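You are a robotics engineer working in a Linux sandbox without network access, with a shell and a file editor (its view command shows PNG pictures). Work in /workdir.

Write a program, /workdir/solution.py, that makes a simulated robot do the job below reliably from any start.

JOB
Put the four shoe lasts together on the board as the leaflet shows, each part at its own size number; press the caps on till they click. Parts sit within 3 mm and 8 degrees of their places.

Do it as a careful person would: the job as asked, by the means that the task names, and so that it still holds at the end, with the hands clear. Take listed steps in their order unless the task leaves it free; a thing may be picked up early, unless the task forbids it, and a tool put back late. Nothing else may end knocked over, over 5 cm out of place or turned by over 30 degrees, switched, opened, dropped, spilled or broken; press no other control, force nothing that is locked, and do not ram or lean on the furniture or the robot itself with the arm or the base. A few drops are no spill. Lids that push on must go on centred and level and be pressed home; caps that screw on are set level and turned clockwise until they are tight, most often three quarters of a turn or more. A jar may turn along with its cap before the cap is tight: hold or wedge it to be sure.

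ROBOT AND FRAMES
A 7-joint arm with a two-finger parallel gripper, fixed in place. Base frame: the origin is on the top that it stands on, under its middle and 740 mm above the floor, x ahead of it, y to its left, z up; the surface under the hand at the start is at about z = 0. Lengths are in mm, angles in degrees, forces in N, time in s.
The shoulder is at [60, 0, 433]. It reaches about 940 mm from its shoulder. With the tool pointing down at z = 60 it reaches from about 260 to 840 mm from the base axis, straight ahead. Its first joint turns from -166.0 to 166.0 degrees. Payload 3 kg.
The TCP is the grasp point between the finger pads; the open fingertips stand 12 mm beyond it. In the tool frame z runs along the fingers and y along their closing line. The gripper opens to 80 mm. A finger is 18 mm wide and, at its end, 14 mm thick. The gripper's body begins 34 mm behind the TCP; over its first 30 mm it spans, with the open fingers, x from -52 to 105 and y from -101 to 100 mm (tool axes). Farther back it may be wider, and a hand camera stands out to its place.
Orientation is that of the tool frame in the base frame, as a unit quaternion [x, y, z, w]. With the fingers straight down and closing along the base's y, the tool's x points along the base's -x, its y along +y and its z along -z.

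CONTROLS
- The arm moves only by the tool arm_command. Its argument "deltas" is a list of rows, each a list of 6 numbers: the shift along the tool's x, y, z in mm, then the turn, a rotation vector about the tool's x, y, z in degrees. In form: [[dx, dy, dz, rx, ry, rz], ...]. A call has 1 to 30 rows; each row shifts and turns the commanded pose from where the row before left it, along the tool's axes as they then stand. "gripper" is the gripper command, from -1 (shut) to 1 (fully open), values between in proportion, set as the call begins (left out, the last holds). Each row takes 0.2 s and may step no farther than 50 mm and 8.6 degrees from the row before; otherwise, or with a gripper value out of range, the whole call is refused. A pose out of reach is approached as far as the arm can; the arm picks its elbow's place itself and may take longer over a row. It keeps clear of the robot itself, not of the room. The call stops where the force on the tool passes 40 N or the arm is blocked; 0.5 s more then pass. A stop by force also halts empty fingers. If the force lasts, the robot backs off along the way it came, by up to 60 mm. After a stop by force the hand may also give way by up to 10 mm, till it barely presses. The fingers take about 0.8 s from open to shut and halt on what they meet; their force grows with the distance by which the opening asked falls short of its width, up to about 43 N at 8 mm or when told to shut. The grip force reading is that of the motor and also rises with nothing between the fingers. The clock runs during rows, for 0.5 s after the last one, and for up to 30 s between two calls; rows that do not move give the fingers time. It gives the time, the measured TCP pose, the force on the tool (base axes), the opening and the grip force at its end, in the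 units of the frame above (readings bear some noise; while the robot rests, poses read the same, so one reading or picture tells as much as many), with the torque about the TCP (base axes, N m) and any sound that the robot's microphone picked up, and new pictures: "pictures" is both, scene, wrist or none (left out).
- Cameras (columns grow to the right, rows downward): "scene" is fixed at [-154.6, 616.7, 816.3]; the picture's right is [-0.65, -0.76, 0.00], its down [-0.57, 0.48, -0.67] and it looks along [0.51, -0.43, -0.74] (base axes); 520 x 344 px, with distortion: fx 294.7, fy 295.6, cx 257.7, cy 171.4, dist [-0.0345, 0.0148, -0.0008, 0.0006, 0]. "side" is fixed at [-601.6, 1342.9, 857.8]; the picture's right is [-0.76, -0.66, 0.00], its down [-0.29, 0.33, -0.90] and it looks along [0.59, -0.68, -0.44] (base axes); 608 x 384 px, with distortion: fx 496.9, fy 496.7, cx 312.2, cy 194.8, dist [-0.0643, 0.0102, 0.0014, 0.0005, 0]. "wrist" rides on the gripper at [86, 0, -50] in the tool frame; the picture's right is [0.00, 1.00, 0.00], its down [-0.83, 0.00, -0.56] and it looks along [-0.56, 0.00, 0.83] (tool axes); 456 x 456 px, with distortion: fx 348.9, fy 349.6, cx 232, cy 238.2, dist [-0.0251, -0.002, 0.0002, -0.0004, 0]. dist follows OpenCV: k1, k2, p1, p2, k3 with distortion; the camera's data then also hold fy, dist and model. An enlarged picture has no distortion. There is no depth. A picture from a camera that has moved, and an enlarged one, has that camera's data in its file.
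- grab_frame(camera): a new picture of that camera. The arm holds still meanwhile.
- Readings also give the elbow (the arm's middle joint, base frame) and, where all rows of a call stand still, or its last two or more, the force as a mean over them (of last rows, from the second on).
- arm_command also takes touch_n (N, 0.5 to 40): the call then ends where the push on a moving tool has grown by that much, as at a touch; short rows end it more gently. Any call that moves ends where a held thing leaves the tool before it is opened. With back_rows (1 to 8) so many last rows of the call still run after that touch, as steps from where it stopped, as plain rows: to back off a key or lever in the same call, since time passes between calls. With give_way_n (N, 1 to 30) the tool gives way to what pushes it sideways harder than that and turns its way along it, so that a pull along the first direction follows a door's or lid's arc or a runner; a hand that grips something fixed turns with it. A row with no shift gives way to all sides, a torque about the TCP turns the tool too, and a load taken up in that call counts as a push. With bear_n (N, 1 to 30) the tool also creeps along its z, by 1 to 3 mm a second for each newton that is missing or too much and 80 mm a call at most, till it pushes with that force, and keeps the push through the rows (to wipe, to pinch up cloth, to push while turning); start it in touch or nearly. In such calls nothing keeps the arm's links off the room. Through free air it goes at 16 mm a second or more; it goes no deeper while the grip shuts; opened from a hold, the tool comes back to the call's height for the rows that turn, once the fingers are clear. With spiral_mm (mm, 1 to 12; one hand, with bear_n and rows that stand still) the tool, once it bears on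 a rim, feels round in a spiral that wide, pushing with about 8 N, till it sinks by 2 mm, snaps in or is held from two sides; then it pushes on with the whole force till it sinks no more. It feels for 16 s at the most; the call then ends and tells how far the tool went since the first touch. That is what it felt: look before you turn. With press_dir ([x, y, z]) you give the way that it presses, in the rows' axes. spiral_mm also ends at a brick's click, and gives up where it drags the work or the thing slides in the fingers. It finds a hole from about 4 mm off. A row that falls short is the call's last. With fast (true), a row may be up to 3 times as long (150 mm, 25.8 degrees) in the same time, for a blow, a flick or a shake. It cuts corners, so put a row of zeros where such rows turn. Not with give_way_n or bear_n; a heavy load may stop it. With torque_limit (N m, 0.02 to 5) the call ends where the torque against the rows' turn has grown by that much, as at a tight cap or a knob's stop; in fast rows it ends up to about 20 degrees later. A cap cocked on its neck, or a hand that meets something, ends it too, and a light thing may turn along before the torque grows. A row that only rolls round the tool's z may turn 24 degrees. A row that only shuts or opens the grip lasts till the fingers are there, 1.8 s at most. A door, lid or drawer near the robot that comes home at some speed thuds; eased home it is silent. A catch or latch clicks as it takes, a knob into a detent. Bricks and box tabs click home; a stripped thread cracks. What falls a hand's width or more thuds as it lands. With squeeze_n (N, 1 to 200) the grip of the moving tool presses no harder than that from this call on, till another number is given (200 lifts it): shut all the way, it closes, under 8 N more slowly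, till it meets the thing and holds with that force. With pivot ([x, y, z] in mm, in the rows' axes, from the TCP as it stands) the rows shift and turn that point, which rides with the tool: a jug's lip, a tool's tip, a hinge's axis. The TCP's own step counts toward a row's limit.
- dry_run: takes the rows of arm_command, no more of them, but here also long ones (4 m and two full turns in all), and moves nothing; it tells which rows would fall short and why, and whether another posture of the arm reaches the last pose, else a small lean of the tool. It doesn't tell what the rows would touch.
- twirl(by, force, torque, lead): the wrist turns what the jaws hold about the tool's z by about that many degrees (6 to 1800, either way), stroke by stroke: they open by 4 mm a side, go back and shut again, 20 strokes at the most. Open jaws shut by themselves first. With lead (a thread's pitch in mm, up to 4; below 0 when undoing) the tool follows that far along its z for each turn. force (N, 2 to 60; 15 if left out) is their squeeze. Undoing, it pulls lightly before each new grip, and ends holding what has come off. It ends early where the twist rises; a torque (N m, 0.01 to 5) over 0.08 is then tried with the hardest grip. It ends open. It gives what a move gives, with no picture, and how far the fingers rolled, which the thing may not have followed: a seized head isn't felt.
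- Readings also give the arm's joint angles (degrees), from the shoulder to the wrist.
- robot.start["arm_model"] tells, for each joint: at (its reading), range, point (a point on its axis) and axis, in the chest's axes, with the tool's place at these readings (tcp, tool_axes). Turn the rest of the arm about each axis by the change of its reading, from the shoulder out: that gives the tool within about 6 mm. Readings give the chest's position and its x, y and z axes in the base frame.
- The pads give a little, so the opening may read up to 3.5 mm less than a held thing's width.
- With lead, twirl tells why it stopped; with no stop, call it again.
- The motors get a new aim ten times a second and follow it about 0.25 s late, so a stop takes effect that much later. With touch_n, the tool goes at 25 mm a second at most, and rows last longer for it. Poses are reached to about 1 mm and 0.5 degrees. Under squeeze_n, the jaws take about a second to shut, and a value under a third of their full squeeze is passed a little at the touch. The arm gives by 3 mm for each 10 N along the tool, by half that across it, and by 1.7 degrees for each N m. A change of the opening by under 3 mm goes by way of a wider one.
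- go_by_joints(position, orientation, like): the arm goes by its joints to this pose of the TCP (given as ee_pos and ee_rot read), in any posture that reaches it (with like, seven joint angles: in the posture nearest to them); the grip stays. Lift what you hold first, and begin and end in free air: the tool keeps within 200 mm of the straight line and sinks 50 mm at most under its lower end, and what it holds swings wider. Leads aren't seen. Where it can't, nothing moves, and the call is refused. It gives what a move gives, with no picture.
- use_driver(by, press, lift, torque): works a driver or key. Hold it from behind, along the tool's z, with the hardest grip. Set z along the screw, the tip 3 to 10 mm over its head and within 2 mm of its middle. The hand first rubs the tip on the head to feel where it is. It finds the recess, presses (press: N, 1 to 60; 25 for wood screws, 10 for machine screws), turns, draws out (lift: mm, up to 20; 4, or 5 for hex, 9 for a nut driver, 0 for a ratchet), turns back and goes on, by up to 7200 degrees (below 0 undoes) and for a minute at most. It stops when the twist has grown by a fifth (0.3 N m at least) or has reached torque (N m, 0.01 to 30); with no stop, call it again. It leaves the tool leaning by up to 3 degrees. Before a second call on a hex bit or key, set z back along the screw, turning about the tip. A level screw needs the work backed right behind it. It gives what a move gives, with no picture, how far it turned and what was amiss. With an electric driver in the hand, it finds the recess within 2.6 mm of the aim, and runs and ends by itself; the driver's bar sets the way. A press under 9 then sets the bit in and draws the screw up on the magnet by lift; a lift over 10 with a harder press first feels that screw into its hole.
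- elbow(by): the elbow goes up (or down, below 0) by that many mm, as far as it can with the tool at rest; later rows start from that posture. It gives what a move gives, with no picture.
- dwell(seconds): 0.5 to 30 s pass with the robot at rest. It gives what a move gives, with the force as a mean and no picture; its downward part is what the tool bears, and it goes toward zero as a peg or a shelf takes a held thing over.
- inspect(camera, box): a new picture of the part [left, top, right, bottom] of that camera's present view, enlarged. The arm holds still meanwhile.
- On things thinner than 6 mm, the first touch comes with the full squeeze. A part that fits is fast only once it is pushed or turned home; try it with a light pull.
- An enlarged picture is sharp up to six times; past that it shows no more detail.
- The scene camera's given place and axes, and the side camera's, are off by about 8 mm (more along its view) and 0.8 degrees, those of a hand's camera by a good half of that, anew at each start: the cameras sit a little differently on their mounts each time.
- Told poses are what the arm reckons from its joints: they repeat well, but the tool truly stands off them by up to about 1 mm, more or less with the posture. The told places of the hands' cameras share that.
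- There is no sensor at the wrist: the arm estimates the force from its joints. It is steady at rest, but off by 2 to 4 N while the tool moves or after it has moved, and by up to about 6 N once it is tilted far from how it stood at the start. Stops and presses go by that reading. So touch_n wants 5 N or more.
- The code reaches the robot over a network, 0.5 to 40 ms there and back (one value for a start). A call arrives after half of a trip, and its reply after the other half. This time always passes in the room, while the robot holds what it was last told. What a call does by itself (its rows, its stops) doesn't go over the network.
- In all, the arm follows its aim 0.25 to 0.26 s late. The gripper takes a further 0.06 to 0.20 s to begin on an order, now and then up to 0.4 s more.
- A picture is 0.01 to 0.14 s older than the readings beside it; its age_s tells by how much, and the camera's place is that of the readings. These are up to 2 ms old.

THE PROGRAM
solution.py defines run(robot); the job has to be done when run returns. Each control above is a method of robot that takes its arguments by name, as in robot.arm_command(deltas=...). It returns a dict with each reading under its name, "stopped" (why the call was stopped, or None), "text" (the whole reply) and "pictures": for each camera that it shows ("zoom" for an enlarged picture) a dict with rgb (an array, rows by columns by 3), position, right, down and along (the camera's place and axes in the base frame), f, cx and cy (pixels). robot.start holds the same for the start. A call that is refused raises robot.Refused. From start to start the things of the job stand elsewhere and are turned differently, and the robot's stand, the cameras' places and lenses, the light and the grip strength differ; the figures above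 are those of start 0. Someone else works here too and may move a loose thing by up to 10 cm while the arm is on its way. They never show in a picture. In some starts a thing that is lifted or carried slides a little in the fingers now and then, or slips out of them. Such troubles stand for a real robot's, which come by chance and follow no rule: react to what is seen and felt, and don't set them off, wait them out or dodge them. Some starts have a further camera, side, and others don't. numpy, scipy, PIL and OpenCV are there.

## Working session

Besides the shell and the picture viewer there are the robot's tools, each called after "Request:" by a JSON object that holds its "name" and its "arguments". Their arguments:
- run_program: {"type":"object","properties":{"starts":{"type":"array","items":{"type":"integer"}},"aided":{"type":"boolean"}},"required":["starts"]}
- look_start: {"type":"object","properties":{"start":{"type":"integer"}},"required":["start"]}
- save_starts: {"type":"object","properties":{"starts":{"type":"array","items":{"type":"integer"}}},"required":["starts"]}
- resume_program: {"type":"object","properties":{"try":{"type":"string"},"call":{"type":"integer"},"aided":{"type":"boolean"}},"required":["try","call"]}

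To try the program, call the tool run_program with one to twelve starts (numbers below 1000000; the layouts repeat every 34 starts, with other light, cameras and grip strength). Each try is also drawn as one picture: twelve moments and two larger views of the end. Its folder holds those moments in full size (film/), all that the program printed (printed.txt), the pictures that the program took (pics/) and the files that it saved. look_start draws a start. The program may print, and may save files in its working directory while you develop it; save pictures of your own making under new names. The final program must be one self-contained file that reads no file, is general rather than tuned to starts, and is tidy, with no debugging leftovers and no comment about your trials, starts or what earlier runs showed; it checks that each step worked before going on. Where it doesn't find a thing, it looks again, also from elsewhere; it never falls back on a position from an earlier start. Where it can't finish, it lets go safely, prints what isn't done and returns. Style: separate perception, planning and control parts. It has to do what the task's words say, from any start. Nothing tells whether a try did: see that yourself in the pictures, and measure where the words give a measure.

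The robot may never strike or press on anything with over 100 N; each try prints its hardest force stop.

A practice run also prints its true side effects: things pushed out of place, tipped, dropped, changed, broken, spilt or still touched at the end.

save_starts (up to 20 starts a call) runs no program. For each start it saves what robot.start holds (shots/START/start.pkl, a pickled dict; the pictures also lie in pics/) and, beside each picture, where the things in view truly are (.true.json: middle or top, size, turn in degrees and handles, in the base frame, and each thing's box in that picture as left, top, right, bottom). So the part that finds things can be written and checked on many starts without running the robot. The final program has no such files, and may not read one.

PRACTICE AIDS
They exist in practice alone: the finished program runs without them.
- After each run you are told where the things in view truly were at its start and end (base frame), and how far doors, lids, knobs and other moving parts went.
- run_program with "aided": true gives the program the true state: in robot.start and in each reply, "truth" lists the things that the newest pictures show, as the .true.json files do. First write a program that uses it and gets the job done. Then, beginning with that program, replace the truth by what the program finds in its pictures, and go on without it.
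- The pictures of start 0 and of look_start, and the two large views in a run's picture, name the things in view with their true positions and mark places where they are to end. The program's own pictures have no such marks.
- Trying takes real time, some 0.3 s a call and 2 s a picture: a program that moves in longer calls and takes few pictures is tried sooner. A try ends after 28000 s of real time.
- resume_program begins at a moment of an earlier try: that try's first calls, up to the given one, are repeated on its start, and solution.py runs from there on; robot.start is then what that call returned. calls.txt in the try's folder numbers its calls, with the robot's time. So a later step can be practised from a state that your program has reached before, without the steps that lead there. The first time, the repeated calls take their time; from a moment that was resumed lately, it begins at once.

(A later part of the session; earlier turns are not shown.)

```bash
cd /workdir && cat dev/m0_head.py dev/m3_ctrl.py
```

```text
"""Put four shoe lasts together on their board: heels on the pegs, foreparts down the dovetails, caps on the pins.

The file has four parts: geometry, perception, planning and control.
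Lengths are in mm, angles in degrees, and poses are 4 x 4 matrices in the base frame unless named otherwise.
"""
import heapq
import itertools
from contextlib import suppress
from dataclasses import dataclass, field
from functools import lru_cache, reduce

import cv2
import numpy as np
from scipy import ndimage
from scipy.interpolate import PchipInterpolator
from scipy.optimize import least_squares, linear_sum_assignment
from scipy.spatial import ConvexHull, KDTree
from scipy.spatial.transform import Rotation

# ======================================================================================================================
# Geometry
#
# The frame of a last lies in its sole, in the middle of the joint, with x toward the toe. The board's frame is that of
# a last in the middle of the board. The frame of a cap lies in the middle of its open end.
# ======================================================================================================================

HEEL, FOREPART, CAP, SEAT = "heel", "forepart", "cap", "seat"
SIZES = (21, 23, 25, 27)
LANE_Y = {21: -138.0, 23: -46.0, 25: 46.0, 27: 138.0}
BOARD_TOP = 14.0
BOARD_BOX = np.array([[-87.0, -189.0, -BOARD_TOP], [147.0, 189.0, 0.0]])
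PEG_BOX = np.array([[-8.0, -4.0, 0.0], [8.0, 4.0, 20.0]])
LABEL_BOX = np.array([[115.0, -25.0, 0.0], [142.0, 25.0, 0.0]])
BOLT_BOX, BOLTS = np.array([[-6.0, -6.0, 0.0], [6.0, 6.0, 4.0]]), [(x, y) for x in (-75, 135) for y in (-177, 177)]
TENON_BOX = np.array([[-9.0, -7.0, 4.0], [0.0, 7.0, 42.0]])
SLOT_BOX = np.array([[-9.5, -8.0, -1.0], [0.5, 8.0, 65.0]])
CAP_RADIUS, CAP_HEIGHT, SEAT_RADIUS, PIN_HEIGHT = 10.0, 11.0, 7.0, 5.0
PIN_BOX = np.array([[-SEAT_RADIUS, -SEAT_RADIUS, -3.0], [SEAT_RADIUS, SEAT_RADIUS, PIN_HEIGHT]])
LEAFLET_WIDTH, LEAFLET_HEIGHT, LEAFLET_LEAN, LEAFLET_DEPTH = 420.0, 265.0, 150.0, 193.0
SHOULDER = np.array([60.0, 0.0, 433.0])
UPPER_ARM, FOREARM, ELBOW_OFFSET, WRIST_OFFSET, HAND_LENGTH = 316.0, 384.0, 82.5, 88.0, 207.0
JOINT_RANGE = np.array([[-164, 164], [-99, 99], [-164, 164], [6, 174], [-164, 164], [-33, 179], [-209, 119]], float)
STAND_BOX = np.array([[-200.0, -135.0, 69.0], [147.0, 216.0, 101.0]])
POST_BOX = np.array([[-190.0, 145.0, 100.0], [-140.0, 195.0, 800.0]])
TRUNK_BOX, TRUNK_RADIUS = np.array([[0.0, -60.0, 100.0], [120.0, 60.0, 480.0]]), 72.0

# The profile of the smallest last from heel (0) to toe (1). Each section is the upper half of a superellipse.
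JOINT = 0.4
PROFILE = np.array([
    # along, width, middle, top, sole, exponent
    [0.00, 0.100, 0.00, 31.3, 0.00, 2.60],
    [0.01, 0.243, 0.00, 40.7, 0.00, 2.60],
    [0.03, 0.421, 0.00, 48.1, 0.00, 2.60],
    [0.06, 0.559, 0.00, 52.8, 0.00, 2.60],
    [0.10, 0.654, 0.00, 54.6, 0.00, 2.60],
    [0.15, 0.722, 0.00, 54.9, 0.00, 2.60],
    [0.20, 0.752, 0.00, 54.6, 0.00, 2.60],
    [0.25, 0.766, 0.00, 54.3, 0.00, 2.62],
    [0.30, 0.774, 0.00, 53.6, 0.00, 2.66],
    [0.35, 0.782, 0.00, 52.5, 0.00, 2.75],
    [0.40, 0.797, 0.00, 51.0, 0.00, 2.87],
    [0.45, 0.829, 0.00, 47.5, 0.00, 3.00],
    [0.50, 0.871, 0.00, 41.6, 0.00, 3.12],
    [0.55, 0.914, -0.07, 36.4, 0.00, 3.20],
    [0.60, 0.949, -0.30, 32.1, 0.00, 3.20],
    [0.65, 0.979, -0.66, 28.1, 0.00, 3.20],
    [0.70, 0.991, -1.10, 25.1, 0.00, 3.20],
    [0.75, 0.978, -1.75, 22.7, 0.00, 3.20],
    [0.80, 0.939, -2.50, 20.9, 0.00, 3.20],
    [0.85, 0.877, -3.38, 19.5, 0.20, 3.20],
    [0.90, 0.762, -4.30, 18.1, 1.56, 3.20],
    [0.94, 0.616, -5.28, 16.5, 3.62, 3.20],
    [0.97, 0.454, -6.10, 14.7, 5.19, 3.20],
    [0.99, 0.266, -6.60, 11.5, 6.38, 3.20],
    [1.00, 0.100, -6.80, 9.0, 8.00, 3.20]])


def pose(position=(0.0, 0.0, 0.0), rotation=None):
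    matrix = np.eye(4)
    matrix[:3, 3] = position
    if rotation is not None:
        matrix[:3, :3] = rotation
    return matrix


def shift(x=0.0, y=0.0, z=0.0):
    return pose((x, y, z))


def turn(x=0.0, y=0.0, z=0.0):
    """The pose that turns by this rotation vector."""
    return pose(rotation=Rotation.from_rotvec([x, y, z], degrees=True).as_matrix())


def inverse(frame):
    return pose(-frame[:3, :3].T @ frame[:3, 3], frame[:3, :3].T)


def carry(frame, points):
    """Points given in a frame, as seen from outside it."""
    return np.asarray(points, float) @ frame[:3, :3].T + frame[:3, 3]


def difference(first, second):
    """Shift and rotation vector that lead from the first pose to the second, in the first one's axes."""
    step = inverse(first) @ second
    return np.r_[step[:3, 3], Rotation.from_matrix(step[:3, :3]).as_rotvec(degrees=True)]


def stepped(frame, step):
    return frame @ shift(*step[:3]) @ turn(*step[3:])


def heading(vector):
    return np.degrees(np.arctan2(vector[1], vector[0]))


def tilt_of(frame):
    return np.degrees(np.arccos(np.clip(frame[2, 2], -1, 1)))


def levelling(down):
    """The shortest turn that brings this direction straight down."""
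    axis = np.cross(down, [0, 0, -1.0])
    return turn(*unit(axis + [1e-9, 0, 0]) * np.degrees(np.arctan2(np.linalg.norm(axis), -down[2])))


def wrapped(angle):
    return (angle + 180.0) % 360.0 - 180.0


def unit(vectors):
    return vectors / (np.linalg.norm(vectors, axis=-1, keepdims=True) + 1e-12)


def circle(count):
    angle = np.linspace(0, 2 * np.pi, count, endpoint=False)
    return np.c_[np.cos(angle), np.sin(angle), 0 * angle]


def corners(box):
    return np.array(list(itertools.product(*np.transpose(box))))


def box_points(box, spacing):
    counts = np.ceil(np.ptp(box, axis=0) / spacing).astype(int) + 1
    return np.array(list(itertools.product(*(np.linspace(*ends, n) for ends, n in zip(box.T, counts)))))


def box_distance(points, box):
    """Signed distance of points from a box that is given by its lowest and highest corner."""
    outside = np.maximum(box[0] - points, points - box[1])
    return np.linalg.norm(np.maximum(outside, 0.0), axis=-1) + np.minimum(outside.max(axis=-1), 0.0)


def last_length(size):
    return size * 20.0 / 3.0


def last_width(size):
    return 50.1 + 1.5 * (size - 21)


def joint_height(size):
    return 51.0 + 1.45 * (size - 21)


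def peg_x(size):
    return -0.24 * last_length(size)


def seat_on_heel(size):
    """The disc on which the cap sits."""
    return shift(peg_x(size), 0, 55.4 + 1.5 * (size - 21))


def last_profile(size, along):
    """x, half width, middle line, top, sole and the section's exponent at these shares of a last's length."""
    width, middle, top, sole, exponent = PchipInterpolator(PROFILE[:, 0], PROFILE[:, 1:])(along).T
    rise = joint_height(size) / joint_height(21)
    return (along - JOINT) * last_length(size), width * last_width(size) / 2, middle, top * rise, sole * rise, exponent


class Shape:
    """A body lofted through convex rings, with boxes where fittings hide its surface."""

    def __init__(self, rings, fittings=()):
        self.rings, self.fittings = rings, fittings
        self.points = np.vstack([rings[::2, ::3].reshape(-1, 3), rings[-1, ::3]] + [corners(box) for box in fittings])
        self.box = np.array([self.points.min(axis=0), self.points.max(axis=0)])
        self.centre = (rings.min(axis=(0, 1)) + rings.max(axis=(0, 1))) / 2
        ends = np.broadcast_to(rings[[0, -1]].mean(axis=1, keepdims=True), (2,) + rings.shape[1:])
        lids = [ends + share * (rings[[0, -1]] - ends) for share in (0.2, 0.5, 0.8)]
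        self.skin = np.vstack([np.concatenate([rings] + lids).reshape(-1, 3)] + [corners(box) for box in fittings])
        hull = ConvexHull(np.concatenate([rings[:-1:2], rings[-1:]])[:, ::2].reshape(-1, 3))
        wedges = hull.points[hull.simplices] - self.centre
        self.hull, self.planes = hull.points[hull.vertices], hull.equations
        self.mass = self.centre + np.average(wedges.sum(axis=1) / 4, axis=0, weights=np.abs(np.linalg.det(wedges)))
        grid = np.concatenate([ends[:1], rings, ends[1:]])
        beside = np.roll(grid, -1, axis=1)
        faces = unit(np.cross(beside[:-1] - grid[1:], beside[1:] - grid[:-1]))
        self.edges = np.concatenate([(grid + beside)[1:-1], (grid[:-1] + grid[1:])[1:-1]]).reshape(-1, 3) / 2
        self.one_side = np.concatenate([faces[:-1], faces[1:-1]]).reshape(-1, 3)
        self.other_side = np.concatenate([faces[1:], np.roll(faces, 1, axis=1)[1:-1]]).reshape(-1, 3)

    def gaps(self, points):
        """About how far these points lie outside the body."""
        return (points @ self.planes[:, :3].T + self.planes[:, 3]).max(axis=1)

    def contour(self, eye):
        """Points where the surface turns away from the eye, and its normals there."""
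        rays = self.edges - eye
        one, other = (rays * self.one_side).sum(1), (rays * self.other_side).sum(1)
        found = one * other < 0
        share = (one[found] / (one - other)[found])[:, None]
        return self.edges[found], unit((1 - share) * self.one_side[found] + share * self.other_side[found])


@lru_cache(maxsize=None)
def shape_of(kind, size):
    if kind in (CAP, SEAT):
        radius, levels = (CAP_RADIUS, np.linspace(0, CAP_HEIGHT, 7)) if kind == CAP else (SEAT_RADIUS, (-1.0, 0.0))
        return Shape(np.array([radius * circle(48) + [0, 0, z] for z in levels]))
    if kind == HEEL:
        along = np.r_[0, 0.005, 0.01, 0.02, 0.03, 0.045, np.linspace(0.06, JOINT, 18)]
        fittings = (carry(seat_on_heel(size), PIN_BOX),)
    else:
        along = np.r_[np.linspace(JOINT, 0.94, 28), 0.955, 0.97, 0.98, 0.99, 0.995, 1]
        fittings = (TENON_BOX,)
    x, half, middle, top, sole, exponent = (column[:, None] for column in last_profile(size, along))
    angle = np.linspace(0, np.pi, 41)
    radius = (np.abs(np.cos(angle)) ** exponent + np.abs(np.sin(angle)) ** exponent) ** (-1 / exponent)
    across = np.hstack([radius * np.cos(angle), np.linspace(-1, 1, 18)[1:-1] + 0 * x])
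    up = np.hstack([radius * np.sin(angle), np.zeros(16) + 0 * x])
    return Shape(np.stack([x + 0 * up, middle + half * across, sole + (top - sole) * up], axis=-1), fittings)


@dataclass(eq=False)
class Thing:
    """A part or a cap. Its pose is None while it is missing; one that is upset may have toppled."""
    kind: str
    size: int
    pose: np.ndarray = None
    last_seen: np.ndarray = None
    upset: bool = False
    placed: bool = False
    failures: float = 0.0
    tried: list = field(default_factory=list)

    @property
    def shape(self):
        return shape_of(self.kind, self.size)

    @property
    def centre(self):
        return carry(self.pose, self.shape.centre)

    @property
    def upright(self):
        return tilt_of(self.pose) < 7

    def lose(self, upset, near=None):
        self.last_seen = self.centre if near is None else near
        self.pose, self.upset, self.placed = None, upset, False

    def __str__(self):
        return f"{self.kind} {self.size}"


def finger_boxes(opening):
    """The two fingers in the tool frame: for each the tip and the shank."""
    half = opening / 2
    left = [np.array([[-9.0, half, -8.0], [9.0, half + 14, 12.0]]),
            np.array([[-10.5, half, -34.0], [10.5, half + 25, -8.0]])]
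    return left + [np.sort(box * [1, -1, 1], axis=0) for box in left]


def arm_frames(joints):
    """Poses of the forearm's end, of the link that bears the hand, and of the tool."""
    q1, q2, q3, q4, q5, q6, q7 = joints
    elbow = shift(*SHOULDER) @ turn(z=q1) @ turn(y=q2) @ turn(z=q3) @ shift(ELBOW_OFFSET, 0, UPPER_ARM) @ turn(y=q4)
    forearm = elbow @ shift(-ELBOW_OFFSET, 0, FOREARM) @ turn(z=q5)
    wrist = forearm @ turn(y=q6) @ shift(-WRIST_OFFSET, 0, HAND_LENGTH)
    return forearm, wrist, wrist @ turn(z=q7)


def tool_of(joints):
    return arm_frames(joints)[-1]


def angle_about(axis, first, second):
    return np.arctan2((np.cross(first, second) * axis).sum(axis=-1), (first * second).sum(axis=-1))


def postures(tool):
    """Joint angles that give this pose: two rows for each angle of the last joint, with NaN where there are none."""
    q7 = np.tile(np.radians(np.arange(*JOINT_RANGE[6], 1.5)), 2)[:, None]
    branch = np.repeat([1, -1], len(q7) // 2)[:, None]
    along, inward = tool[:3, 2], np.cos(q7) * tool[:3, 0] - np.sin(q7) * tool[:3, 1]
    reach = tool[:3, 3] - HAND_LENGTH * along + WRIST_OFFSET * inward - SHOULDER
    upper, lower = np.hypot(UPPER_ARM, ELBOW_OFFSET), np.hypot(FOREARM, ELBOW_OFFSET)
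    with np.errstate(invalid="ignore"):
        q4 = np.arccos(((reach ** 2).sum(axis=1, keepdims=True) - upper ** 2 - lower ** 2) / (2 * upper * lower))
        q4 += np.arctan2(ELBOW_OFFSET, UPPER_ARM) + np.arctan2(ELBOW_OFFSET, FOREARM)
        ahead = UPPER_ARM * np.cos(q4) + ELBOW_OFFSET * np.sin(q4) + FOREARM
        aside = ELBOW_OFFSET * (np.cos(q4) - 1) - UPPER_ARM * np.sin(q4)
        down, out = reach @ along[:, None], -(reach * inward).sum(axis=1, keepdims=True)
        q6 = np.arctan2(out, down) - branch * np.arccos(ahead / np.hypot(out, down))
    forearm = np.cos(q6) * along - np.sin(q6) * inward
    normal = (reach - ahead * forearm) / aside
    hinge, upper_arm = np.cross(forearm, normal), np.cos(q4) * forearm - np.sin(q4) * normal
    forward = np.sign(np.cross(upper_arm, hinge)[:, 2])
    q1 = np.arctan2(forward * upper_arm[:, 1], forward * upper_arm[:, 0])
    q2 = forward * np.arccos(np.clip(upper_arm[:, 2], -1, 1))
    q3 = angle_about(upper_arm, np.c_[-np.sin(q1), np.cos(q1), 0 * q1], hinge)
    q5 = angle_about(forearm, hinge, np.cross(along, inward))
    middle = JOINT_RANGE.mean(axis=1)
    return middle + wrapped(np.degrees(np.c_[q1, q2, q3, q4, q5, q6, q7]) - middle)


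# ======================================================================================================================
# Control
# ======================================================================================================================

IN_HAND = np.array([3.0, 0.5, 3.0, 0.7, 6.0, 0.7])
SURVEY_HEIGHT, CARRY_HEIGHT = 460.0, 105.0
EMPTY = 8.0
ROWS = 30
OUT_OF_REACH = "out of reach"


class Trouble(Exception):
    """A step did not work."""


def grip_command(opening):
    return 2 * min(opening, OPEN) / OPEN - 1


class Arm:
    """Moves, grips and looks. Keeps track of the commanded pose, since the robot takes steps relative to it."""

    def __init__(self, robot):
        self.robot = robot
        self.mount_error, self.gains = np.zeros(6), np.ones(3)
        self._read(robot.start)
        self.aim = self.pose

    def _read(self, reply):
        self.reply = reply
        self.pose = pose(reply["ee_pos"], Rotation.from_quat(reply["ee_rot"]).as_matrix())
        self.opening, self.joints = reply["width"], np.array(reply["joint angles"])
        self.heard = " ".join(row for row in reply["text"].splitlines() if row.startswith("heard"))

    def _rows(self, way):
        return [difference(one, other).tolist() for one, other in itertools.pairwise([self.aim] + way)]

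    def reaches(self, way):
        """Ask the robot, in as many rows as it takes at once, since long rows may jump to another posture."""
< truncated lines 360-611 >
        arm.move([tool], touch_n=12)
        self.check_before_closing(thing)
        in_hand = inverse(grasp.tool)
        in_hand[[0, 2], 3] = (inverse(arm.pose) @ thing.pose)[[0, 2], 3]
        arm.grip(0.0)
        log(" width", arm.opening, grasp.width, arm.reply["gripper_force"])  #DEV
        if arm.opening < EMPTY or abs(arm.opening - grasp.width) > 12:
            raise Trouble("the fingers did not close on it")
        self.held, self.in_hand, self.way_back = thing, in_hand, []
        scene.note_table([thing])
        arm.withdraw(way_out)

    def shove(self, thing):
        """Push a thing out of a tight place with the shut fingers. Returns whether there was a way to."""
        arm = self.arm
        arm.grip(0.0)
        push = self.first_in_reach(shoves(self.scene, thing), lambda ends: approach(ends[0])[::2] + line(*ends, 3))
        if push:
            start, end = push
            log("shove", thing, start[:3, 3], end[:3, 3], "lean", 180 - tilt_of(start), "t", arm.reply["time"])  #DEV
            thing.tried.append(inverse(thing.pose) @ start)
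            arm.move([start @ shift(z=-60)])
            arm.move([start], touch_n=12)
            arm.follow([end], touch_n=20)
            thing.lose(upset=True, near=thing.centre + arm.pose[:3, 3] - start[:3, 3])
            arm.withdraw([backed_off(arm.pose)])
        return bool(push)

    def measure_load(self, view):
        """Measure how the held thing sits in the fingers. Returns whether it was recognised."""
        thing, tool = self.held, view.tool
        slack = IN_HAND * (0.5 if thing.kind == CAP else 1)
        slides = itertools.product((0, 6, -6), (0, 6, 12, -6), (0, 12, -12, 24, -24))
        best = Match(tool @ self.in_hand)
        for x, z, pitch in sorted(slides, key=lambda slide: np.linalg.norm(np.multiply(slide, [1.2, 1, 0.5]))):
            start = tool @ shift(x, 0, z + FINGERTIP) @ turn(y=pitch) @ shift(z=-FINGERTIP) @ self.in_hand
            match = self.scene.match([view], thing, start, slack=slack, axes=tool[:3, :3], reaches=(5, 2.5, 1.5, 1.5))
            if match.support > best.support + 0.1 and match.in_sight > (0.25 if x or z or pitch else 0.12):
                best = match
            if best.support > (0.55 if thing.kind == CAP else 0.8):
                break
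        log(" in hand", difference(tool @ self.in_hand, best.pose), best.support, best.in_sight, self.arm.opening)  #DEV
        if best.support > 0.45:
            thing.pose, self.in_hand = best.pose, inverse(tool) @ best.pose
        return best.support > 0.45

    def check_load(self, goal):
        """Take a picture, and see in it that the held thing can still be brought to its goal. Returns the picture."""
        view, obstacles = self.arm.look(), Obstacles(self.scene, without=[self.held], margin=0.0)
        if not self.measure_load(view) or approach_cost(self.holding(goal), view.opening + 10, obstacles) == np.inf:
            raise Trouble("it has shifted in the fingers")
        return view

    def holding(self, frame):
        """The tool pose that brings the held thing to this pose."""
        return frame @ inverse(self.in_hand)

    def load_error(self, frame):
        return difference(frame, self.arm.pose @ self.in_hand)

    def bring_over(self, goals, opening, via=()):
        """Carry the held thing to above the first of the goals that is in reach via these poses. Returns that goal."""
        obstacles = Obstacles(self.scene, without=[self.held], margin=0.0)

        def descent(goal):
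            frames = [*via, goal]
            high = shift(z=max(goal[2, 3] + 45.0, CARRY_HEIGHT) - frames[0][2, 3]) @ frames[0]
            return [self.holding(frame) for frame in (high, *frames)]

        free = (goal for goal in goals if approach_cost(self.holding(goal), opening, obstacles, slack=1.0) < np.inf)
        reached = self.first_in_reach(free, descent, most=40)
        if reached is None:
            self.held.tried += 3 * self.held.tried[-1:]  # this speaks strongly against the grasp
            raise Trouble("no place for it is in reach")
        return reached

    def release(self, frame, play=12.0):
        """Open, and back out from the thing that now has this pose."""
        self.held.pose, self.held = frame, None
        self.arm.grip(self.arm.opening + play)
        self.arm.withdraw([backed_off(self.arm.pose)])

    def set_down(self):
        """Put the held thing on a free spot of the table, as nearly upright as the hand allows."""
        arm, thing = self.arm, self.held
        self.measure_load(arm.look())
        spots, best = free_spots(self.scene, thing), landings(thing.shape, self.in_hand, arm.opening + 20)
        goals = (spot @ landing for _, landing in itertools.islice(best, 0, 60, 12) for spot in spots)
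        goal = self.bring_over(goals, arm.opening + 20)
        log(" set down", thing, goal[:3, 3], heading(goal[:, 0]), "tilt", tilt_of(goal), "lean", 180 - tilt_of(self.holding(goal)))  #DEV
        arm.move([self.holding(shift(z=22) @ goal)])
        arm.follow([self.holding(shift(z=-2) @ goal)], touch_n=10)
        thing.pose = goal
        self.let_go()

    def let_go(self):
        """Open wide and back out from a thing that may tip over."""
        thing, self.held = self.held, None
        thing.lose(upset=True)
        self.arm.grip(self.arm.opening + 20)
        self.arm.follow([backed_off(self.arm.pose)])

    # ---- The three steps of the leaflet ------------------------------------------------------------------------------

    def fit_heel(self, heel):
        """Lower the heel over its peg."""
        arm, scene = self.arm, self.scene
        hover = shift(z=PEG_BOX[1, 2] + 8)
        goal = self.bring_over([goal_of(scene, heel)], arm.opening + 10)
        self.check_load(goal)
        for offset in ((0, 0), (0, 0), (1.2, 0), (-1.2, 0), (0, 1.2), (0, -1.2)):
            arm.move([self.holding(goal @ hover)])
            view = self.check_load(goal)
            board = board_in_view(view, scene.board, view.clutter(scene.known()))
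            log(" board", difference(scene.board, board), arm.joints)  #DEV
            goal = board @ shift(y=LANE_Y[heel.size])
            arm.move([self.holding(goal @ shift(*offset, -4) @ hover)])
            arm.follow([self.holding(goal @ shift(*offset, -0.7))], touch_n=12)
            self.check_load(goal)
            log(" seated", self.load_error(goal), arm.reply["contact_force"])  #DEV
            if self.load_error(goal)[2] < 6:
                return self.seat(goal)
            arm.move([shift(z=hover[2, 3] - self.load_error(goal)[2]) @ arm.pose])
        raise Trouble("it does not go on its peg")

    def fit_forepart(self, forepart):
        """Slide the forepart's tenon down the dovetail of its heel."""
        arm, scene = self.arm, self.scene
        heel, goal = scene.thing(HEEL, forepart.size), goal_of(scene, forepart)
        way = dovetail_way(forepart, goal)
        self.bring_over([goal], arm.opening + 10, via=way)
        self.check_load(goal)
        for offset in ((0.5, 0), (1.5, 0), (2.3, 0), (1.0, 0.9), (1.0, -0.9), (-0.5, 0), (3.1, 0)):
            arm.move([self.holding(way[0])])
            if not scene.follow(self.check_load(goal), heel):
                heel.lose(upset=True)
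                raise Trouble("its heel is not seen on the peg")
            goal, joint = goal_of(scene, forepart), heel.pose @ DOVETAIL_PLAY
            way = dovetail_way(forepart, joint @ shift(*offset))
            self.way_back = way[::-1]
            if self.enter(way, goal) and self.slide_down(joint @ shift(z=joint_height(forepart.size) - 25), goal):
                self.way_back = []
                return self.seat(goal)
            self.back_out()
        raise Trouble("it does not go into the dovetail")

    def enter(self, way, goal):
        """Bring a forepart's tenon into the dovetail, in steps that let the arm settle. Returns whether it went in."""
        for frame in way[1:-1]:
            self.arm.move([self.holding(frame)])
            self.arm.look()
        self.arm.follow([self.holding(way[-1])], touch_n=10)
        self.check_load(goal)
        log(" entry", self.load_error(way[-1]), self.arm.reply["contact_force"], "askew", difference(goal, way[-1]))  #DEV
        return self.load_error(way[-1])[2] < 2

    def back_out(self):
        """Take the held thing back along the way by which it came, from the height that it has got to."""
        height, way, self.way_back = (self.arm.pose @ self.in_hand)[2, 3], self.way_back, []
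        if way := [self.holding(frame) for frame in way if frame[2, 3] > height - 1]:
            self.arm.move(way)

    def slide_down(self, halfway, goal):
        """Lower a forepart in the dovetail, and rock it where it binds. Returns whether it got most of the way."""
        for rock in (-2.5, 2.5, 0.0):
            self.arm.follow([self.holding(halfway), self.holding(goal @ shift(z=5))], touch_n=15)
            if self.load_error(goal)[2] < 15:
                return True
            self.check_load(goal)
            log(" binds", self.load_error(goal))  #DEV
            halfway = goal @ shift(z=self.load_error(goal)[2] + 3) @ turn(y=rock)
        return False

    def seat(self, goal):
        """Lower the held part the rest of its way, let go, and check that it is at its place."""
        part = self.held
        for touch in (12, 20):
            self.arm.follow([self.holding(goal @ shift(z=-0.5))], touch_n=touch)
            log(" down", self.load_error(goal), self.arm.reply["contact_force"])  #DEV
            if self.load_error(goal)[2] < 2:
                break
        self.release(goal)
        self.confirm(part, [self.arm.look()])

    def fit_cap(self, cap):
        """Press the cap on its pin till it clicks."""
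        arm, scene = self.arm, self.scene
        hover = shift(z=PIN_HEIGHT + 22)
        goal = self.bring_over(goals_for(scene, cap, inverse(self.in_hand)), arm.opening + 10)
        for depth in (9, 12, 14):
            arm.move([self.holding(goal @ hover)])
            seat = scene.match([self.check_load(goal)], Thing(SEAT, cap.size), goal, reaches=(5, 3, 1.5, 1))
            log(" seat", difference(goal, seat.pose), seat.support, seat.in_sight)  #DEV
            goal = seat.pose if seat.support > 0.5 else goal
            arm.move([self.holding(goal @ shift(z=PIN_HEIGHT + 3))])
            arm.follow([self.holding(goal @ shift(z=-depth))], touch_n=32)
            log(" pressed", self.load_error(goal), arm.reply["contact_force"], arm.heard)  #DEV
            if "snap" in arm.heard or "click" in arm.heard:
                arm.follow([self.holding(goal)])
                self.release(goal)
                return self.confirm(cap, [arm.look()])
        raise Trouble("it does not click")

    # ---- The whole job -----------------------------------------------------------------------------------------------

    def advance(self, due):
        """Assemble one of the things that are due or, if none is ready for that, make one ready."""
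        scene = self.scene
        for self.current in scene.missing():
            if self.current.last_seen is not None:
                return self.search(self.current)
        wanted = [thing for thing in scene.strays() if thing.failures < ATTEMPTS / 2][:1] or due
        for self.current in wanted:
            grasp = self.current in due and self.current.pose is not None and self.reach_for(self.current, fitting=True)
            if grasp:
                self.take(self.current, grasp)
                return {HEEL: self.fit_heel, FOREPART: self.fit_forepart, CAP: self.fit_cap}[self.held.kind](self.held)
        thing = self.current = wanted[0]
        thing.failures += 1
        if thing.pose is None:
            return self.search(thing)
        if thing.failures > ATTEMPTS / 3 and self.shove(thing):
            return
        for loose in itertools.chain([thing], blockers(scene, thing)):
            grasp = self.reach_for(loose, fitting=False)
            if grasp:
                self.take(loose, grasp)
                return self.set_down()
        if not self.shove(thing):
            thing.failures += ATTEMPTS / 6
            thing.lose(upset=True)
            raise Trouble("the hand does not get at it")

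    def recover(self):
        """Get to a state with empty fingers in free air, and see what lies below."""
        arm = self.arm
        for _ in range(3):
            with suppress(Trouble):
                if self.held and arm.opening > EMPTY:
                    self.back_out()
                    arm.withdraw([shift(z=max(0.0, CARRY_HEIGHT - (arm.pose @ self.in_hand)[2, 3])) @ arm.pose])
                    self.set_down()
        if self.held and arm.opening > EMPTY:
            arm.follow([shift(z=-arm.pose[2, 3]) @ arm.pose], touch_n=10)
            self.held.pose = arm.pose @ self.in_hand
            self.let_go()
        elif self.held:
            if self.held.failures < ATTEMPTS / 6:
                self.held.tried.pop()  # one slip does not yet speak against a grasp
            self.held.lose(upset=True, near=arm.pose[:3, 3] * [1, 1, 0])
            self.held = None
        elif arm.reply["gripper_force"] > 5:
            arm.grip(max(arm.opening, 30) + 10)
        arm.follow([arm.pose @ shift(z=min(0.0, arm.pose[2, 3] - 135))])
        self.scene.update(arm.look())

    def attempt(self, action, *arguments):
        try:
            action(*arguments)
        except Trouble as trouble:
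            print(f"{self.current}: {trouble}")
            log(f"TROUBLE {self.current}: {trouble}")  #DEV
            self.current.failures += 1
            self.recover()

    def inspect(self):
        """Look at each last once more. Returns whether all that was assembled is still at its place."""
        placed = [thing for thing in self.scene.things if thing.placed]
        for size in SIZES:
            views = list(self.looks_at(carry(self.scene.lane(size), [0.0, 0.0, 30.0]), 260, [0], leeway=160))
            for self.current in (thing for thing in placed if thing.size == size):
                if self.current.kind == HEEL or self.scene.thing(HEEL, size).placed:
                    self.attempt(self.confirm, self.current, views)
        return all(thing.placed for thing in placed)

    def work(self):
        self.survey()
        for _ in range(3):
            while due := things_due(self.scene):
                self.attempt(self.advance, due)
            if self.inspect():
                break


def run(robot):
    job = Job(robot)
    try:
        job.work()
    except Trouble as trouble:
        print(trouble)
    finally:  #DEV
        dump(job)  #DEV
    left = [str(thing) for thing in job.scene.things if not thing.placed] if job.scene else ["everything"]
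    print("Not done: " + ", ".join(left) if left else "All four lasts are together.")
```

Request:
{"name": "run_program", "arguments": {"starts": [204,205,206,207,208,209,210,211,212,213,214,215]}}

```text
start 204: the program ran to its end; ended at 425 s after 365 calls; force stops 0; side effects: none; picture: runs/030_start204/film.png
truly, at the start (base frame, mm): heel block middle [416.0, -269.0, 30.0], turned -24.0 degrees; last forepart middle [297.0, 326.0, 25.0], turned 175.0 degrees; heel block middle [85.0, 460.0, 32.0], turned -32.0 degrees; last forepart middle [404.0, -376.0, 27.0], turned 5.0 degrees; heel block middle [301.0, -373.0, 33.0], turned 92.0 degrees; last forepart middle [492.0, 475.0, 28.0], turned 70.0 degrees; heel block middle [469.0, 338.0, 35.0], turned -80.0 degrees; last forepart middle [280.0, -186.0, 30.0], turned 102.0 degrees; size cap middle [323.0, 552.0, 6.0], turned -30.0 degrees; size cap middle [603.0, -262.0, 6.0], turned 25.0 degrees; size cap middle [337.0, -262.0, 6.0], turned 104.0 degrees; size cap middle [72.0, 278.0, 6.0], turned 44.0 degrees; leaflet middle [591.0, 38.0, 133.0], turned -90.0 degrees
truly, at the end (base frame, mm): heel block middle [389.0, 218.0, 44.0], turned -90.0 degrees; last forepart middle [322.0, 219.0, 39.0], turned -91.0 degrees; heel block middle [391.0, 126.0, 46.0], turned -90.0 degrees; last forepart middle [319.0, 127.0, 41.0], turned -90.0 degrees; heel block middle [393.0, 34.0, 47.0], turned -90.0 degrees; last forepart middle [313.0, 35.0, 42.0], turned -90.0 degrees; heel block middle [397.0, -58.0, 49.0], turned -90.0 degrees; last forepart middle [311.0, -55.0, 44.0], turned -90.0 degrees; size cap middle [394.0, 218.0, 75.0], turned -92.0 degrees; size cap middle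 [397.0, 126.0, 78.0], turned 145.0 degrees; size cap middle [400.0, 34.0, 81.0], turned 115.0 degrees; size cap middle [404.0, -58.0, 84.0], turned 134.0 degrees; leaflet middle [591.0, 38.0, 133.0], turned -90.0 degrees
heel 23: it is not between the fingers
All four lasts are together.

start 205: the program ran to its end; ended at 436 s after 395 calls; force stops 0; side effects: none; picture: runs/030_start205/film.png
truly, at the start (base frame, mm): heel block middle [231.0, -313.0, 30.0], turned 52.0 degrees; last forepart middle [267.0, 588.0, 25.0], turned 81.0 degrees; heel block middle [336.0, 452.0, 32.0], turned -129.0 degrees; last forepart middle [294.0, -178.0, 27.0], turned 82.0 degrees; heel block middle [171.0, -207.0, 33.0], turned 99.0 degrees; last forepart middle [458.0, 564.0, 28.0], turned -6.0 degrees; heel block middle [29.0, 421.0, 35.0], turned -11.0 degrees; last forepart middle [254.0, -91.0, 30.0], turned -94.0 degrees; size cap middle [140.0, 593.0, 6.0], turned 11.0 degrees; size cap middle [385.0, -238.0, 6.0], turned -90.0 degrees; size cap middle [538.0, -110.0, 6.0], turned 139.0 degrees; size cap middle [360.0, 585.0, 6.0], turned 99.0 degrees
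truly, at the end (base frame, mm): heel block middle [338.0, 318.0, 44.0], turned -90.0 degrees; last forepart middle [272.0, 319.0, 39.0], turned -90.0 degrees; heel block middle [340.0, 226.0, 46.0], turned -90.0 degrees; last forepart middle [268.0, 227.0, 41.0], turned -90.0 degrees; heel block middle [344.0, 134.0, 47.0], turned -90.0 degrees; last forepart middle [264.0, 135.0, 42.0], turned -90.0 degrees; heel block middle [346.0, 42.0, 49.0], turned -90.0 degrees; last forepart middle [260.0, 43.0, 44.0], turned -90.0 degrees; size cap middle [343.0, 318.0, 75.0], turned 22.0 degrees; size cap middle [346.0, 226.0, 78.0], turned -48.0 degrees; size cap middle [350.0, 134.0, 81.0], turned 41.0 degrees; size cap middle [353.0, 42.0, 84.0], turned 39.0 degrees; leaflet middle [546.0, 185.0, 133.0], turned -90.0 degrees
forepart 23: the arm stopped: stopped in row 9: the held thing left the tool; the commanded pose is now the measured one
All four lasts are together.

start 206: the program ran to its end; ended at 445 s after 393 calls; force stops 0; side effects: none; picture: runs/030_start206/film.png
truly, at the start (base frame, mm): heel block middle [451.0, -171.0, 30.0], turned -165.0 degrees; last forepart middle [91.0, 523.0, 25.0], turned -174.0 degrees; heel block middle [-131.0, 394.0, 32.0], turned -111.0 degrees; last forepart middle [571.0, 31.0, 27.0], turned 164.0 degrees; heel block middle [587.0, 173.0, 33.0], turned -64.0 degrees; last forepart middle [-44.0, 628.0, 28.0], turned 12.0 degrees; heel block middle [2.0, 373.0, 35.0], turned -42.0 degrees; last forepart middle [372.0, 26.0, 30.0], turned -62.0 degrees; size cap middle [123.0, 751.0, 6.0], turned 110.0 degrees; size cap middle [491.0, 144.0, 6.0], turned -126.0 degrees; size cap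 middle [691.0, 139.0, 6.0], turned -75.0 degrees; size cap middle [-20.0, 458.0, 6.0], turned -84.0 degrees; leaflet middle [406.0, 407.0, 133.0], turned -45.0 degrees
truly, at the end (base frame, mm): heel block middle [156.0, 394.0, 44.0], turned -45.0 degrees; last forepart middle [108.0, 348.0, 39.0], turned -45.0 degrees; heel block middle [223.0, 329.0, 46.0], turned -45.0 degrees; last forepart middle [170.0, 280.0, 41.0], turned -45.0 degrees; heel block middle [289.0, 266.0, 47.0], turned -43.0 degrees; last forepart middle [234.0, 210.0, 42.0], turned -44.0 degrees; heel block middle [356.0, 204.0, 49.0], turned -46.0 degrees; last forepart middle [294.0, 144.0, 44.0], turned -45.0 degrees; size cap middle [160.0, 398.0, 75.0], turned 125.0 degrees; size cap middle [227.0, 334.0, 78.0], turned 178.0 degrees; size cap middle [294.0, 271.0, 81.0], turned 172.0 degrees; size cap middle [361.0, 209.0, 84.0], turned -100.0 degrees; leaflet middle [406.0, 407.0, 133.0], turned -45.0 degrees
All four lasts are together.

start 207: the program ran to its end; ended at 526 s after 452 calls; force stops 0; side effects: none; picture: runs/030_start207/film.png
truly, at the start (base frame, mm): heel block middle [324.0, -475.0, 30.0], turned -152.0 degrees; last forepart middle [351.0, 351.0, 25.0], turned -27.0 degrees; heel block middle [220.0, 211.0, 32.0], turned 63.0 degrees; last forepart middle [419.0, -370.0, 27.0], turned -95.0 degrees; heel block middle [132.0, -365.0, 33.0], turned -99.0 degrees; last forepart middle [44.0, 256.0, 28.0], turned -8.0 degrees; heel block middle [212.0, 439.0, 35.0], turned 52.0 degrees; last forepart middle [320.0, -280.0, 30.0], turned -98.0 degrees; size cap middle [441.0, 336.0, 6.0], turned 52.0 degrees; size cap middle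 [474.0, -265.0, 6.0], turned -11.0 degrees; size cap middle [498.0, -219.0, 6.0], turned -162.0 degrees; size cap middle [538.0, 334.0, 6.0], turned 90.0 degrees
truly, at the end (base frame, mm): heel block middle [338.0, 118.0, 44.0], turned -89.0 degrees; last forepart middle [272.0, 118.0, 39.0], turned -89.0 degrees; heel block middle [341.0, 26.0, 46.0], turned -90.0 degrees; last forepart middle [268.0, 27.0, 41.0], turned -90.0 degrees; heel block middle [344.0, -66.0, 47.0], turned -90.0 degrees; last forepart middle [264.0, -65.0, 42.0], turned -90.0 degrees; heel block middle [346.0, -158.0, 49.0], turned -90.0 degrees; last forepart middle [259.0, -157.0, 44.0], turned -90.0 degrees; size cap middle [343.0, 118.0, 75.0], turned -8.0 degrees; size cap middle [347.0, 26.0, 78.0], turned -62.0 degrees; size cap middle [350.0, -66.0, 81.0], turned -63.0 degrees; size cap middle [353.0, -158.0, 84.0], turned -10.0 degrees; leaflet middle [536.0, 31.0, 133.0], turned -89.0 degrees
heel 23: it is not between the fingers
forepart 25: it has shifted in the fingers
All four lasts are together.

start 208: the program ran to its end; ended at 378 s after 347 calls; force stops 0; side effects: none; picture: runs/030_start208/film.png
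truly, at the start (base frame, mm): heel block middle [248.0, -424.0, 30.0], turned 133.0 degrees; last forepart middle [405.0, 166.0, 25.0], turned -53.0 degrees; heel block middle [398.0, 281.0, 32.0], turned -51.0 degrees; last forepart middle [451.0, -454.0, 27.0], turned -153.0 degrees; heel block middle [123.0, -300.0, 33.0], turned -16.0 degrees; last forepart middle [302.0, 409.0, 28.0], turned -100.0 degrees; heel block middle [252.0, 286.0, 35.0], turned -1.0 degrees; last forepart middle [387.0, -332.0, 30.0], turned -104.0 degrees; size cap middle [521.0, 422.0, 6.0], turned -129.0 degrees; size cap middle [257.0, -499.0, 6.0], turned 101.0 degrees; size cap middle [179.0, -373.0, 6.0], turned 50.0 degrees; size cap middle [501.0, 225.0, 6.0], turned 148.0 degrees; leaflet middle [589.0, -47.0, 133.0], turned -90.0 degrees
truly, at the end (base frame, mm): heel block middle [388.0, 68.0, 44.0], turned -90.0 degrees; last forepart middle [322.0, 68.0, 39.0], turned -89.0 degrees; heel block middle [390.0, -24.0, 46.0], turned -90.0 degrees; last forepart middle [319.0, -23.0, 41.0], turned -90.0 degrees; heel block middle [393.0, -116.0, 47.0], turned -90.0 degrees; last forepart middle [314.0, -115.0, 42.0], turned -89.0 degrees; heel block middle [396.0, -208.0, 49.0], turned -90.0 degrees; last forepart middle [310.0, -207.0, 44.0], turned -90.0 degrees; size cap middle [394.0, 68.0, 75.0], turned 12.0 degrees; size cap middle [396.0, -24.0, 78.0], turned 150.0 degrees; size cap middle [400.0, -116.0, 81.0], turned 90.0 degrees; size cap middle [403.0, -208.0, 84.0], turned -171.0 degrees; leaflet middle [589.0, -47.0, 133.0], turned -90.0 degrees
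All four lasts are together.

start 209: the program ran to its end; ended at 481 s after 396 calls; force stops 0; side effects: none; picture: runs/030_start209/film.png
truly, at the start (base frame, mm): heel block middle [309.0, -251.0, 30.0], turned -125.0 degrees; last forepart middle [402.0, 426.0, 25.0], turned 158.0 degrees; heel block middle [197.0, 544.0, 32.0], turned -10.0 degrees; last forepart middle [500.0, -361.0, 27.0], turned -67.0 degrees; heel block middle [218.0, -211.0, 33.0], turned -40.0 degrees; last forepart middle [488.0, 590.0, 28.0], turned -13.0 degrees; heel block middle [148.0, 354.0, 35.0], turned -86.0 degrees; last forepart middle [468.0, -129.0, 30.0], turned 111.0 degrees; size cap middle [627.0, 418.0, 6.0], turned 122.0 degrees; size cap middle [292.0, -313.0, 6.0], turned 139.0 degrees; size cap middle [247.0, 361.0, 6.0], turned 42.0 degrees
truly, at the end (base frame, mm): heel block middle [388.0, 268.0, 44.0], turned -88.0 degrees; last forepart middle [322.0, 268.0, 39.0], turned -89.0 degrees; heel block middle [391.0, 176.0, 46.0], turned -90.0 degrees; last forepart middle [318.0, 177.0, 41.0], turned -89.0 degrees; heel block middle [394.0, 84.0, 47.0], turned -90.0 degrees; last forepart middle [315.0, 85.0, 42.0], turned -90.0 degrees; heel block middle [396.0, -8.0, 49.0], turned -90.0 degrees; last forepart middle [311.0, -7.0, 44.0], turned -90.0 degrees; size cap middle [393.0, 268.0, 75.0], turned 19.0 degrees; size cap middle [397.0, 176.0, 78.0], turned -141.0 degrees; size cap middle [400.0, 84.0, 81.0], turned 117.0 degrees; size cap middle [403.0, -8.0, 84.0], turned -17.0 degrees; leaflet middle [582.0, 155.0, 133.0], turned -88.0 degrees
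All four lasts are together.

start 210: the program ran to its end; ended at 445 s after 381 calls; force stops 0; side effects: none; picture: runs/030_start210/film.png
truly, at the start (base frame, mm): heel block middle [189.0, -335.0, 30.0], turned -95.0 degrees; last forepart middle [455.0, 173.0, 25.0], turned -108.0 degrees; heel block middle [294.0, 163.0, 32.0], turned -98.0 degrees; last forepart middle [389.0, -498.0, 27.0], turned -88.0 degrees; heel block middle [78.0, -487.0, 33.0], turned -133.0 degrees; last forepart middle [514.0, 387.0, 28.0], turned 62.0 degrees; heel block middle [264.0, 390.0, 35.0], turned -36.0 degrees; last forepart middle [386.0, -387.0, 30.0], turned 29.0 degrees; size cap middle [195.0, -436.0, 6.0], turned -74.0 degrees; size cap middle [571.0, -482.0, 6.0], turned 108.0 degrees; size cap middle [450.0, 279.0, 6.0], turned 34.0 degrees; leaflet middle [586.0, -166.0, 133.0], turned -94.0 degrees
truly, at the end (base frame, mm): heel block middle [388.0, 68.0, 44.0], turned -90.0 degrees; last forepart middle [321.0, 68.0, 39.0], turned -90.0 degrees; heel block middle [391.0, -24.0, 46.0], turned -90.0 degrees; last forepart middle [318.0, -24.0, 41.0], turned -89.0 degrees; heel block middle [393.0, -116.0, 47.0], turned -90.0 degrees; last forepart middle [314.0, -114.0, 42.0], turned -90.0 degrees; heel block middle [396.0, -208.0, 49.0], turned -89.0 degrees; last forepart middle [310.0, -208.0, 44.0], turned -90.0 degrees; size cap middle [393.0, 68.0, 75.0], turned -88.0 degrees; size cap middle [397.0, -24.0, 78.0], turned 35.0 degrees; size cap middle [400.0, -116.0, 81.0], turned -143.0 degrees; size cap middle [403.0, -208.0, 84.0], turned -26.0 degrees; leaflet middle [586.0, -166.0, 133.0], turned -94.0 degrees
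forepart 25: the arm stopped: stopped in row 16: the held thing left the tool; the commanded pose is now the measured one
All four lasts are together.

start 211: the program ran to its end; ended at 558 s after 453 calls; force stops 0; side effects: none; picture: runs/030_start211/film.png
truly, at the start (base frame, mm): heel block middle [172.0, -301.0, 30.0], turned -120.0 degrees; last forepart middle [262.0, 331.0, 25.0], turned 152.0 degrees; heel block middle [579.0, 245.0, 32.0], turned -41.0 degrees; last forepart middle [468.0, -337.0, 27.0], turned 142.0 degrees; heel block middle [367.0, -451.0, 33.0], turned 102.0 degrees; last forepart middle [372.0, 463.0, 28.0], turned -105.0 degrees; heel block middle [128.0, 282.0, 35.0], turned 121.0 degrees; last forepart middle [403.0, -215.0, 30.0], turned -82.0 degrees; size cap middle [98.0, 363.0, 6.0], turned 31.0 degrees; size cap middle [268.0, -233.0, 6.0], turned -114.0 degrees; size cap middle [331.0, -390.0, 6.0], turned 41.0 degrees; size cap middle [159.0, 117.0, 6.0], turned 39.0 degrees
truly, at the end (base frame, mm): last forepart middle [322.0, 170.0, 39.0], turned -90.0 degrees; heel block middle [390.0, 76.0, 46.0], turned -90.0 degrees; last forepart middle [318.0, 77.0, 41.0], turned -90.0 degrees; heel block middle [393.0, -16.0, 47.0], turned -90.0 degrees; last forepart middle [313.0, -16.0, 42.0], turned -90.0 degrees; heel block middle [396.0, -108.0, 49.0], turned -90.0 degrees; last forepart middle [310.0, -107.0, 44.0], turned -90.0 degrees; size cap middle [394.0, 168.0, 75.0], turned -21.0 degrees; size cap middle [396.0, 76.0, 78.0], turned -4.0 degrees; size cap middle [400.0, -16.0, 81.0], turned -179.0 degrees; size cap middle [403.0, -108.0, 84.0], turned 54.0 degrees;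 leaflet middle [587.0, -47.0, 133.0], turned -92.0 degrees
heel 25: it is no longer where it was
All four lasts are together.

start 212: the program ran to its end; ended at 387 s after 348 calls; force stops 0; side effects: none; picture: runs/030_start212/film.png
truly, at the start (base frame, mm): heel block middle [381.0, -53.0, 30.0], turned -29.0 degrees; last forepart middle [181.0, 450.0, 25.0], turned -40.0 degrees; heel block middle [94.0, 366.0, 32.0], turned -118.0 degrees; last forepart middle [745.0, 52.0, 27.0], turned -42.0 degrees; heel block middle [405.0, -152.0, 33.0], turned 110.0 degrees; last forepart middle [151.0, 550.0, 28.0], turned 133.0 degrees; heel block middle [13.0, 492.0, 35.0], turned 122.0 degrees; last forepart middle [540.0, 46.0, 30.0], turned -108.0 degrees; size cap middle [597.0, -103.0, 6.0], turned 119.0 degrees; size cap middle [639.0, -87.0, 6.0], turned -53.0 degrees; size cap middle [107.0, 680.0, 6.0], turned 38.0 degrees; leaflet middle [479.0, 357.0, 133.0], turned -45.0 degrees
truly, at the end (base frame, mm): heel block middle [226.0, 322.0, 44.0], turned -45.0 degrees; last forepart middle [178.0, 276.0, 39.0], turned -46.0 degrees; heel block middle [293.0, 259.0, 46.0], turned -44.0 degrees; last forepart middle [241.0, 208.0, 41.0], turned -45.0 degrees; heel block middle [360.0, 196.0, 47.0], turned -45.0 degrees; last forepart middle [303.0, 141.0, 42.0], turned -45.0 degrees; heel block middle [427.0, 133.0, 49.0], turned -46.0 degrees; last forepart middle [365.0, 74.0, 44.0], turned -45.0 degrees; size cap middle [230.0, 326.0, 75.0], turned -163.0 degrees; size cap middle [298.0, 263.0, 78.0], turned -15.0 degrees; size cap middle [365.0, 200.0, 81.0], turned 102.0 degrees; size cap middle [432.0, 138.0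, 84.0], turned -167.0 degrees; leaflet middle [479.0, 357.0, 133.0], turned -45.0 degrees
All four lasts are together.

start 213: the program ran to its end; ended at 519 s after 537 calls; force stops 0; side effects: none; picture: runs/030_start213/film.png
truly, at the start (base frame, mm): heel block middle [623.0, -205.0, 30.0], turned 39.0 degrees; last forepart middle [-123.0, 322.0, 25.0], turned -173.0 degrees; heel block middle [-66.0, 529.0, 32.0], turned 61.0 degrees; last forepart middle [710.0, -30.0, 27.0], turned -23.0 degrees; heel block middle [327.0, -135.0, 33.0], turned 97.0 degrees; last forepart middle [152.0, 533.0, 28.0], turned -23.0 degrees; heel block middle [26.0, 355.0, 35.0], turned -86.0 degrees; last forepart middle [552.0, 57.0, 30.0], turned -66.0 degrees; size cap middle [31.0, 544.0, 6.0], turned 157.0 degrees; size cap middle [506.0, -130.0, 6.0], turned -36.0 degrees; size cap middle [518.0, -79.0, 6.0], turned 174.0 degrees; size cap middle [-12.0, 672.0, 6.0], turned -165.0 degrees; leaflet middle [463.0, 384.0, 133.0], turned -44.0 degrees
truly, at the end (base frame, mm): heel block middle [226.0, 322.0, 44.0], turned -45.0 degrees; last forepart middle [179.0, 277.0, 39.0], turned -45.0 degrees; heel block middle [294.0, 259.0, 46.0], turned -45.0 degrees; last forepart middle [243.0, 208.0, 41.0], turned -44.0 degrees; heel block middle [360.0, 197.0, 47.0], turned -44.0 degrees; last forepart middle [304.0, 141.0, 42.0], turned -44.0 degrees; heel block middle [427.0, 133.0, 49.0], turned -45.0 degrees; last forepart middle [366.0, 73.0, 44.0], turned -45.0 degrees; size cap middle [230.0, 326.0, 75.0], turned -88.0 degrees; size cap middle [298.0, 264.0, 78.0], turned 119.0 degrees; size cap middle [365.0, 201.0, 81.0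], turned 160.0 degrees; size cap middle [432.0, 138.0, 84.0], turned 45.0 degrees; leaflet middle [463.0, 384.0, 133.0], turned -44.0 degrees
All four lasts are together.

start 214: the program ran to its end; ended at 614 s after 501 calls; force stops 1, the hardest at 40 N; side effects: none; picture: runs/030_start214/film.png
truly, at the start (base frame, mm): heel block middle [374.0, -344.0, 30.0], turned 124.0 degrees; last forepart middle [425.0, 453.0, 25.0], turned -149.0 degrees; heel block middle [318.0, 540.0, 32.0], turned -22.0 degrees; last forepart middle [420.0, -225.0, 27.0], turned -77.0 degrees; heel block middle [275.0, -238.0, 33.0], turned 11.0 degrees; last forepart middle [601.0, 525.0, 28.0], turned 147.0 degrees; heel block middle [233.0, 472.0, 35.0], turned -3.0 degrees; last forepart middle [379.0, -113.0, 30.0], turned -84.0 degrees; size cap middle [179.0, 593.0, 6.0], turned -176.0 degrees; size cap middle [256.0, -314.0, 6.0], turned -40.0 degrees; size cap middle [98.0, -212.0, 6.0], turned 140.0 degrees; size cap middle [547.0, 383.0, 6.0], turned 103.0 degrees; leaflet middle [576.0, 60.0, 133.0], turned -92.0 degrees
truly, at the end (base frame, mm): heel block middle [389.0, 268.0, 44.0], turned -90.0 degrees; last forepart middle [322.0, 270.0, 39.0], turned -91.0 degrees; heel block middle [390.0, 176.0, 46.0], turned -90.0 degrees; last forepart middle [318.0, 177.0, 41.0], turned -90.0 degrees; heel block middle [393.0, 84.0, 47.0], turned -90.0 degrees; last forepart middle [314.0, 85.0, 42.0], turned -90.0 degrees; heel block middle [396.0, -8.0, 49.0], turned -91.0 degrees; last forepart middle [310.0, -6.0, 44.0], turned -91.0 degrees; size cap middle [394.0, 268.0, 75.0], turned 114.0 degrees; size cap middle [396.0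, 176.0, 78.0], turned 103.0 degrees; size cap middle [400.0, 84.0, 81.0], turned 59.0 degrees; size cap middle [403.0, -8.0, 84.0], turned -119.0 degrees; leaflet middle [576.0, 60.0, 133.0], turned -92.0 degrees
heel 23: the arm stopped: the held thing left the tool; the commanded pose is now the measured one
heel 25: the arm stopped: stopped in row 5: the held thing left the tool; the commanded pose is now the measured one
forepart 27: the arm stopped: stopped in row 10: the held thing left the tool; the commanded pose is now the measured one
All four lasts are together.

start 215: the program ran to its end; ended at 408 s after 356 calls; force stops 0; side effects: none; picture: runs/030_start215/film.png
truly, at the start (base frame, mm): heel block middle [34.0, -434.0, 30.0], turned 95.0 degrees; last forepart middle [483.0, 88.0, 25.0], turned -105.0 degrees; heel block middle [699.0, 4.0, 32.0], turned -135.0 degrees; last forepart middle [-11.0, -261.0, 27.0], turned -150.0 degrees; heel block middle [-122.0, -339.0, 33.0], turned 145.0 degrees; last forepart middle [662.0, -99.0, 28.0], turned 37.0 degrees; heel block middle [401.0, 331.0, 35.0], turned 174.0 degrees; last forepart middle [98.0, -572.0, 30.0], turned -28.0 degrees; size cap middle [403.0, 204.0, 6.0], turned -177.0 degrees; size cap middle [220.0, -521.0, 6.0], turned 141.0 degrees; size cap middle [159.0, -454.0, 6.0], turned -47.0 degrees; size cap middle [431.0, 165.0, 6.0], turned -111.0 degrees; leaflet middle [472.0, -333.0, 133.0], turned -138.0 degrees
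truly, at the end (base frame, mm): heel block middle [464.0, -84.0, 44.0], turned -135.0 degrees; last forepart middle [418.0, -37.0, 39.0], turned -135.0 degrees; heel block middle [401.0, -151.0, 46.0], turned -135.0 degrees; last forepart middle [350.0, -99.0, 41.0], turned -134.0 degrees; heel block middle [338.0, -219.0, 47.0], turned -134.0 degrees; last forepart middle [282.0, -163.0, 42.0], turned -135.0 degrees; heel block middle [274.0, -285.0, 49.0], turned -135.0 degrees; last forepart middle [213.0, -223.0, 44.0], turned -134.0 degrees; size cap middle [468.0, -88.0, 75.0], turned -41.0 degrees; size cap middle [405.0, -155.0, 78.0], turned 86.0 degrees; size cap middle [342.0, -223.0, 81.0], turned -52.0 degrees; size cap middle [280.0, -290.0, 84.0], turned -85.0 degrees; leaflet middle [472.0, -333.0, 133.0], turned -138.0 degrees
All four lasts are together.
```

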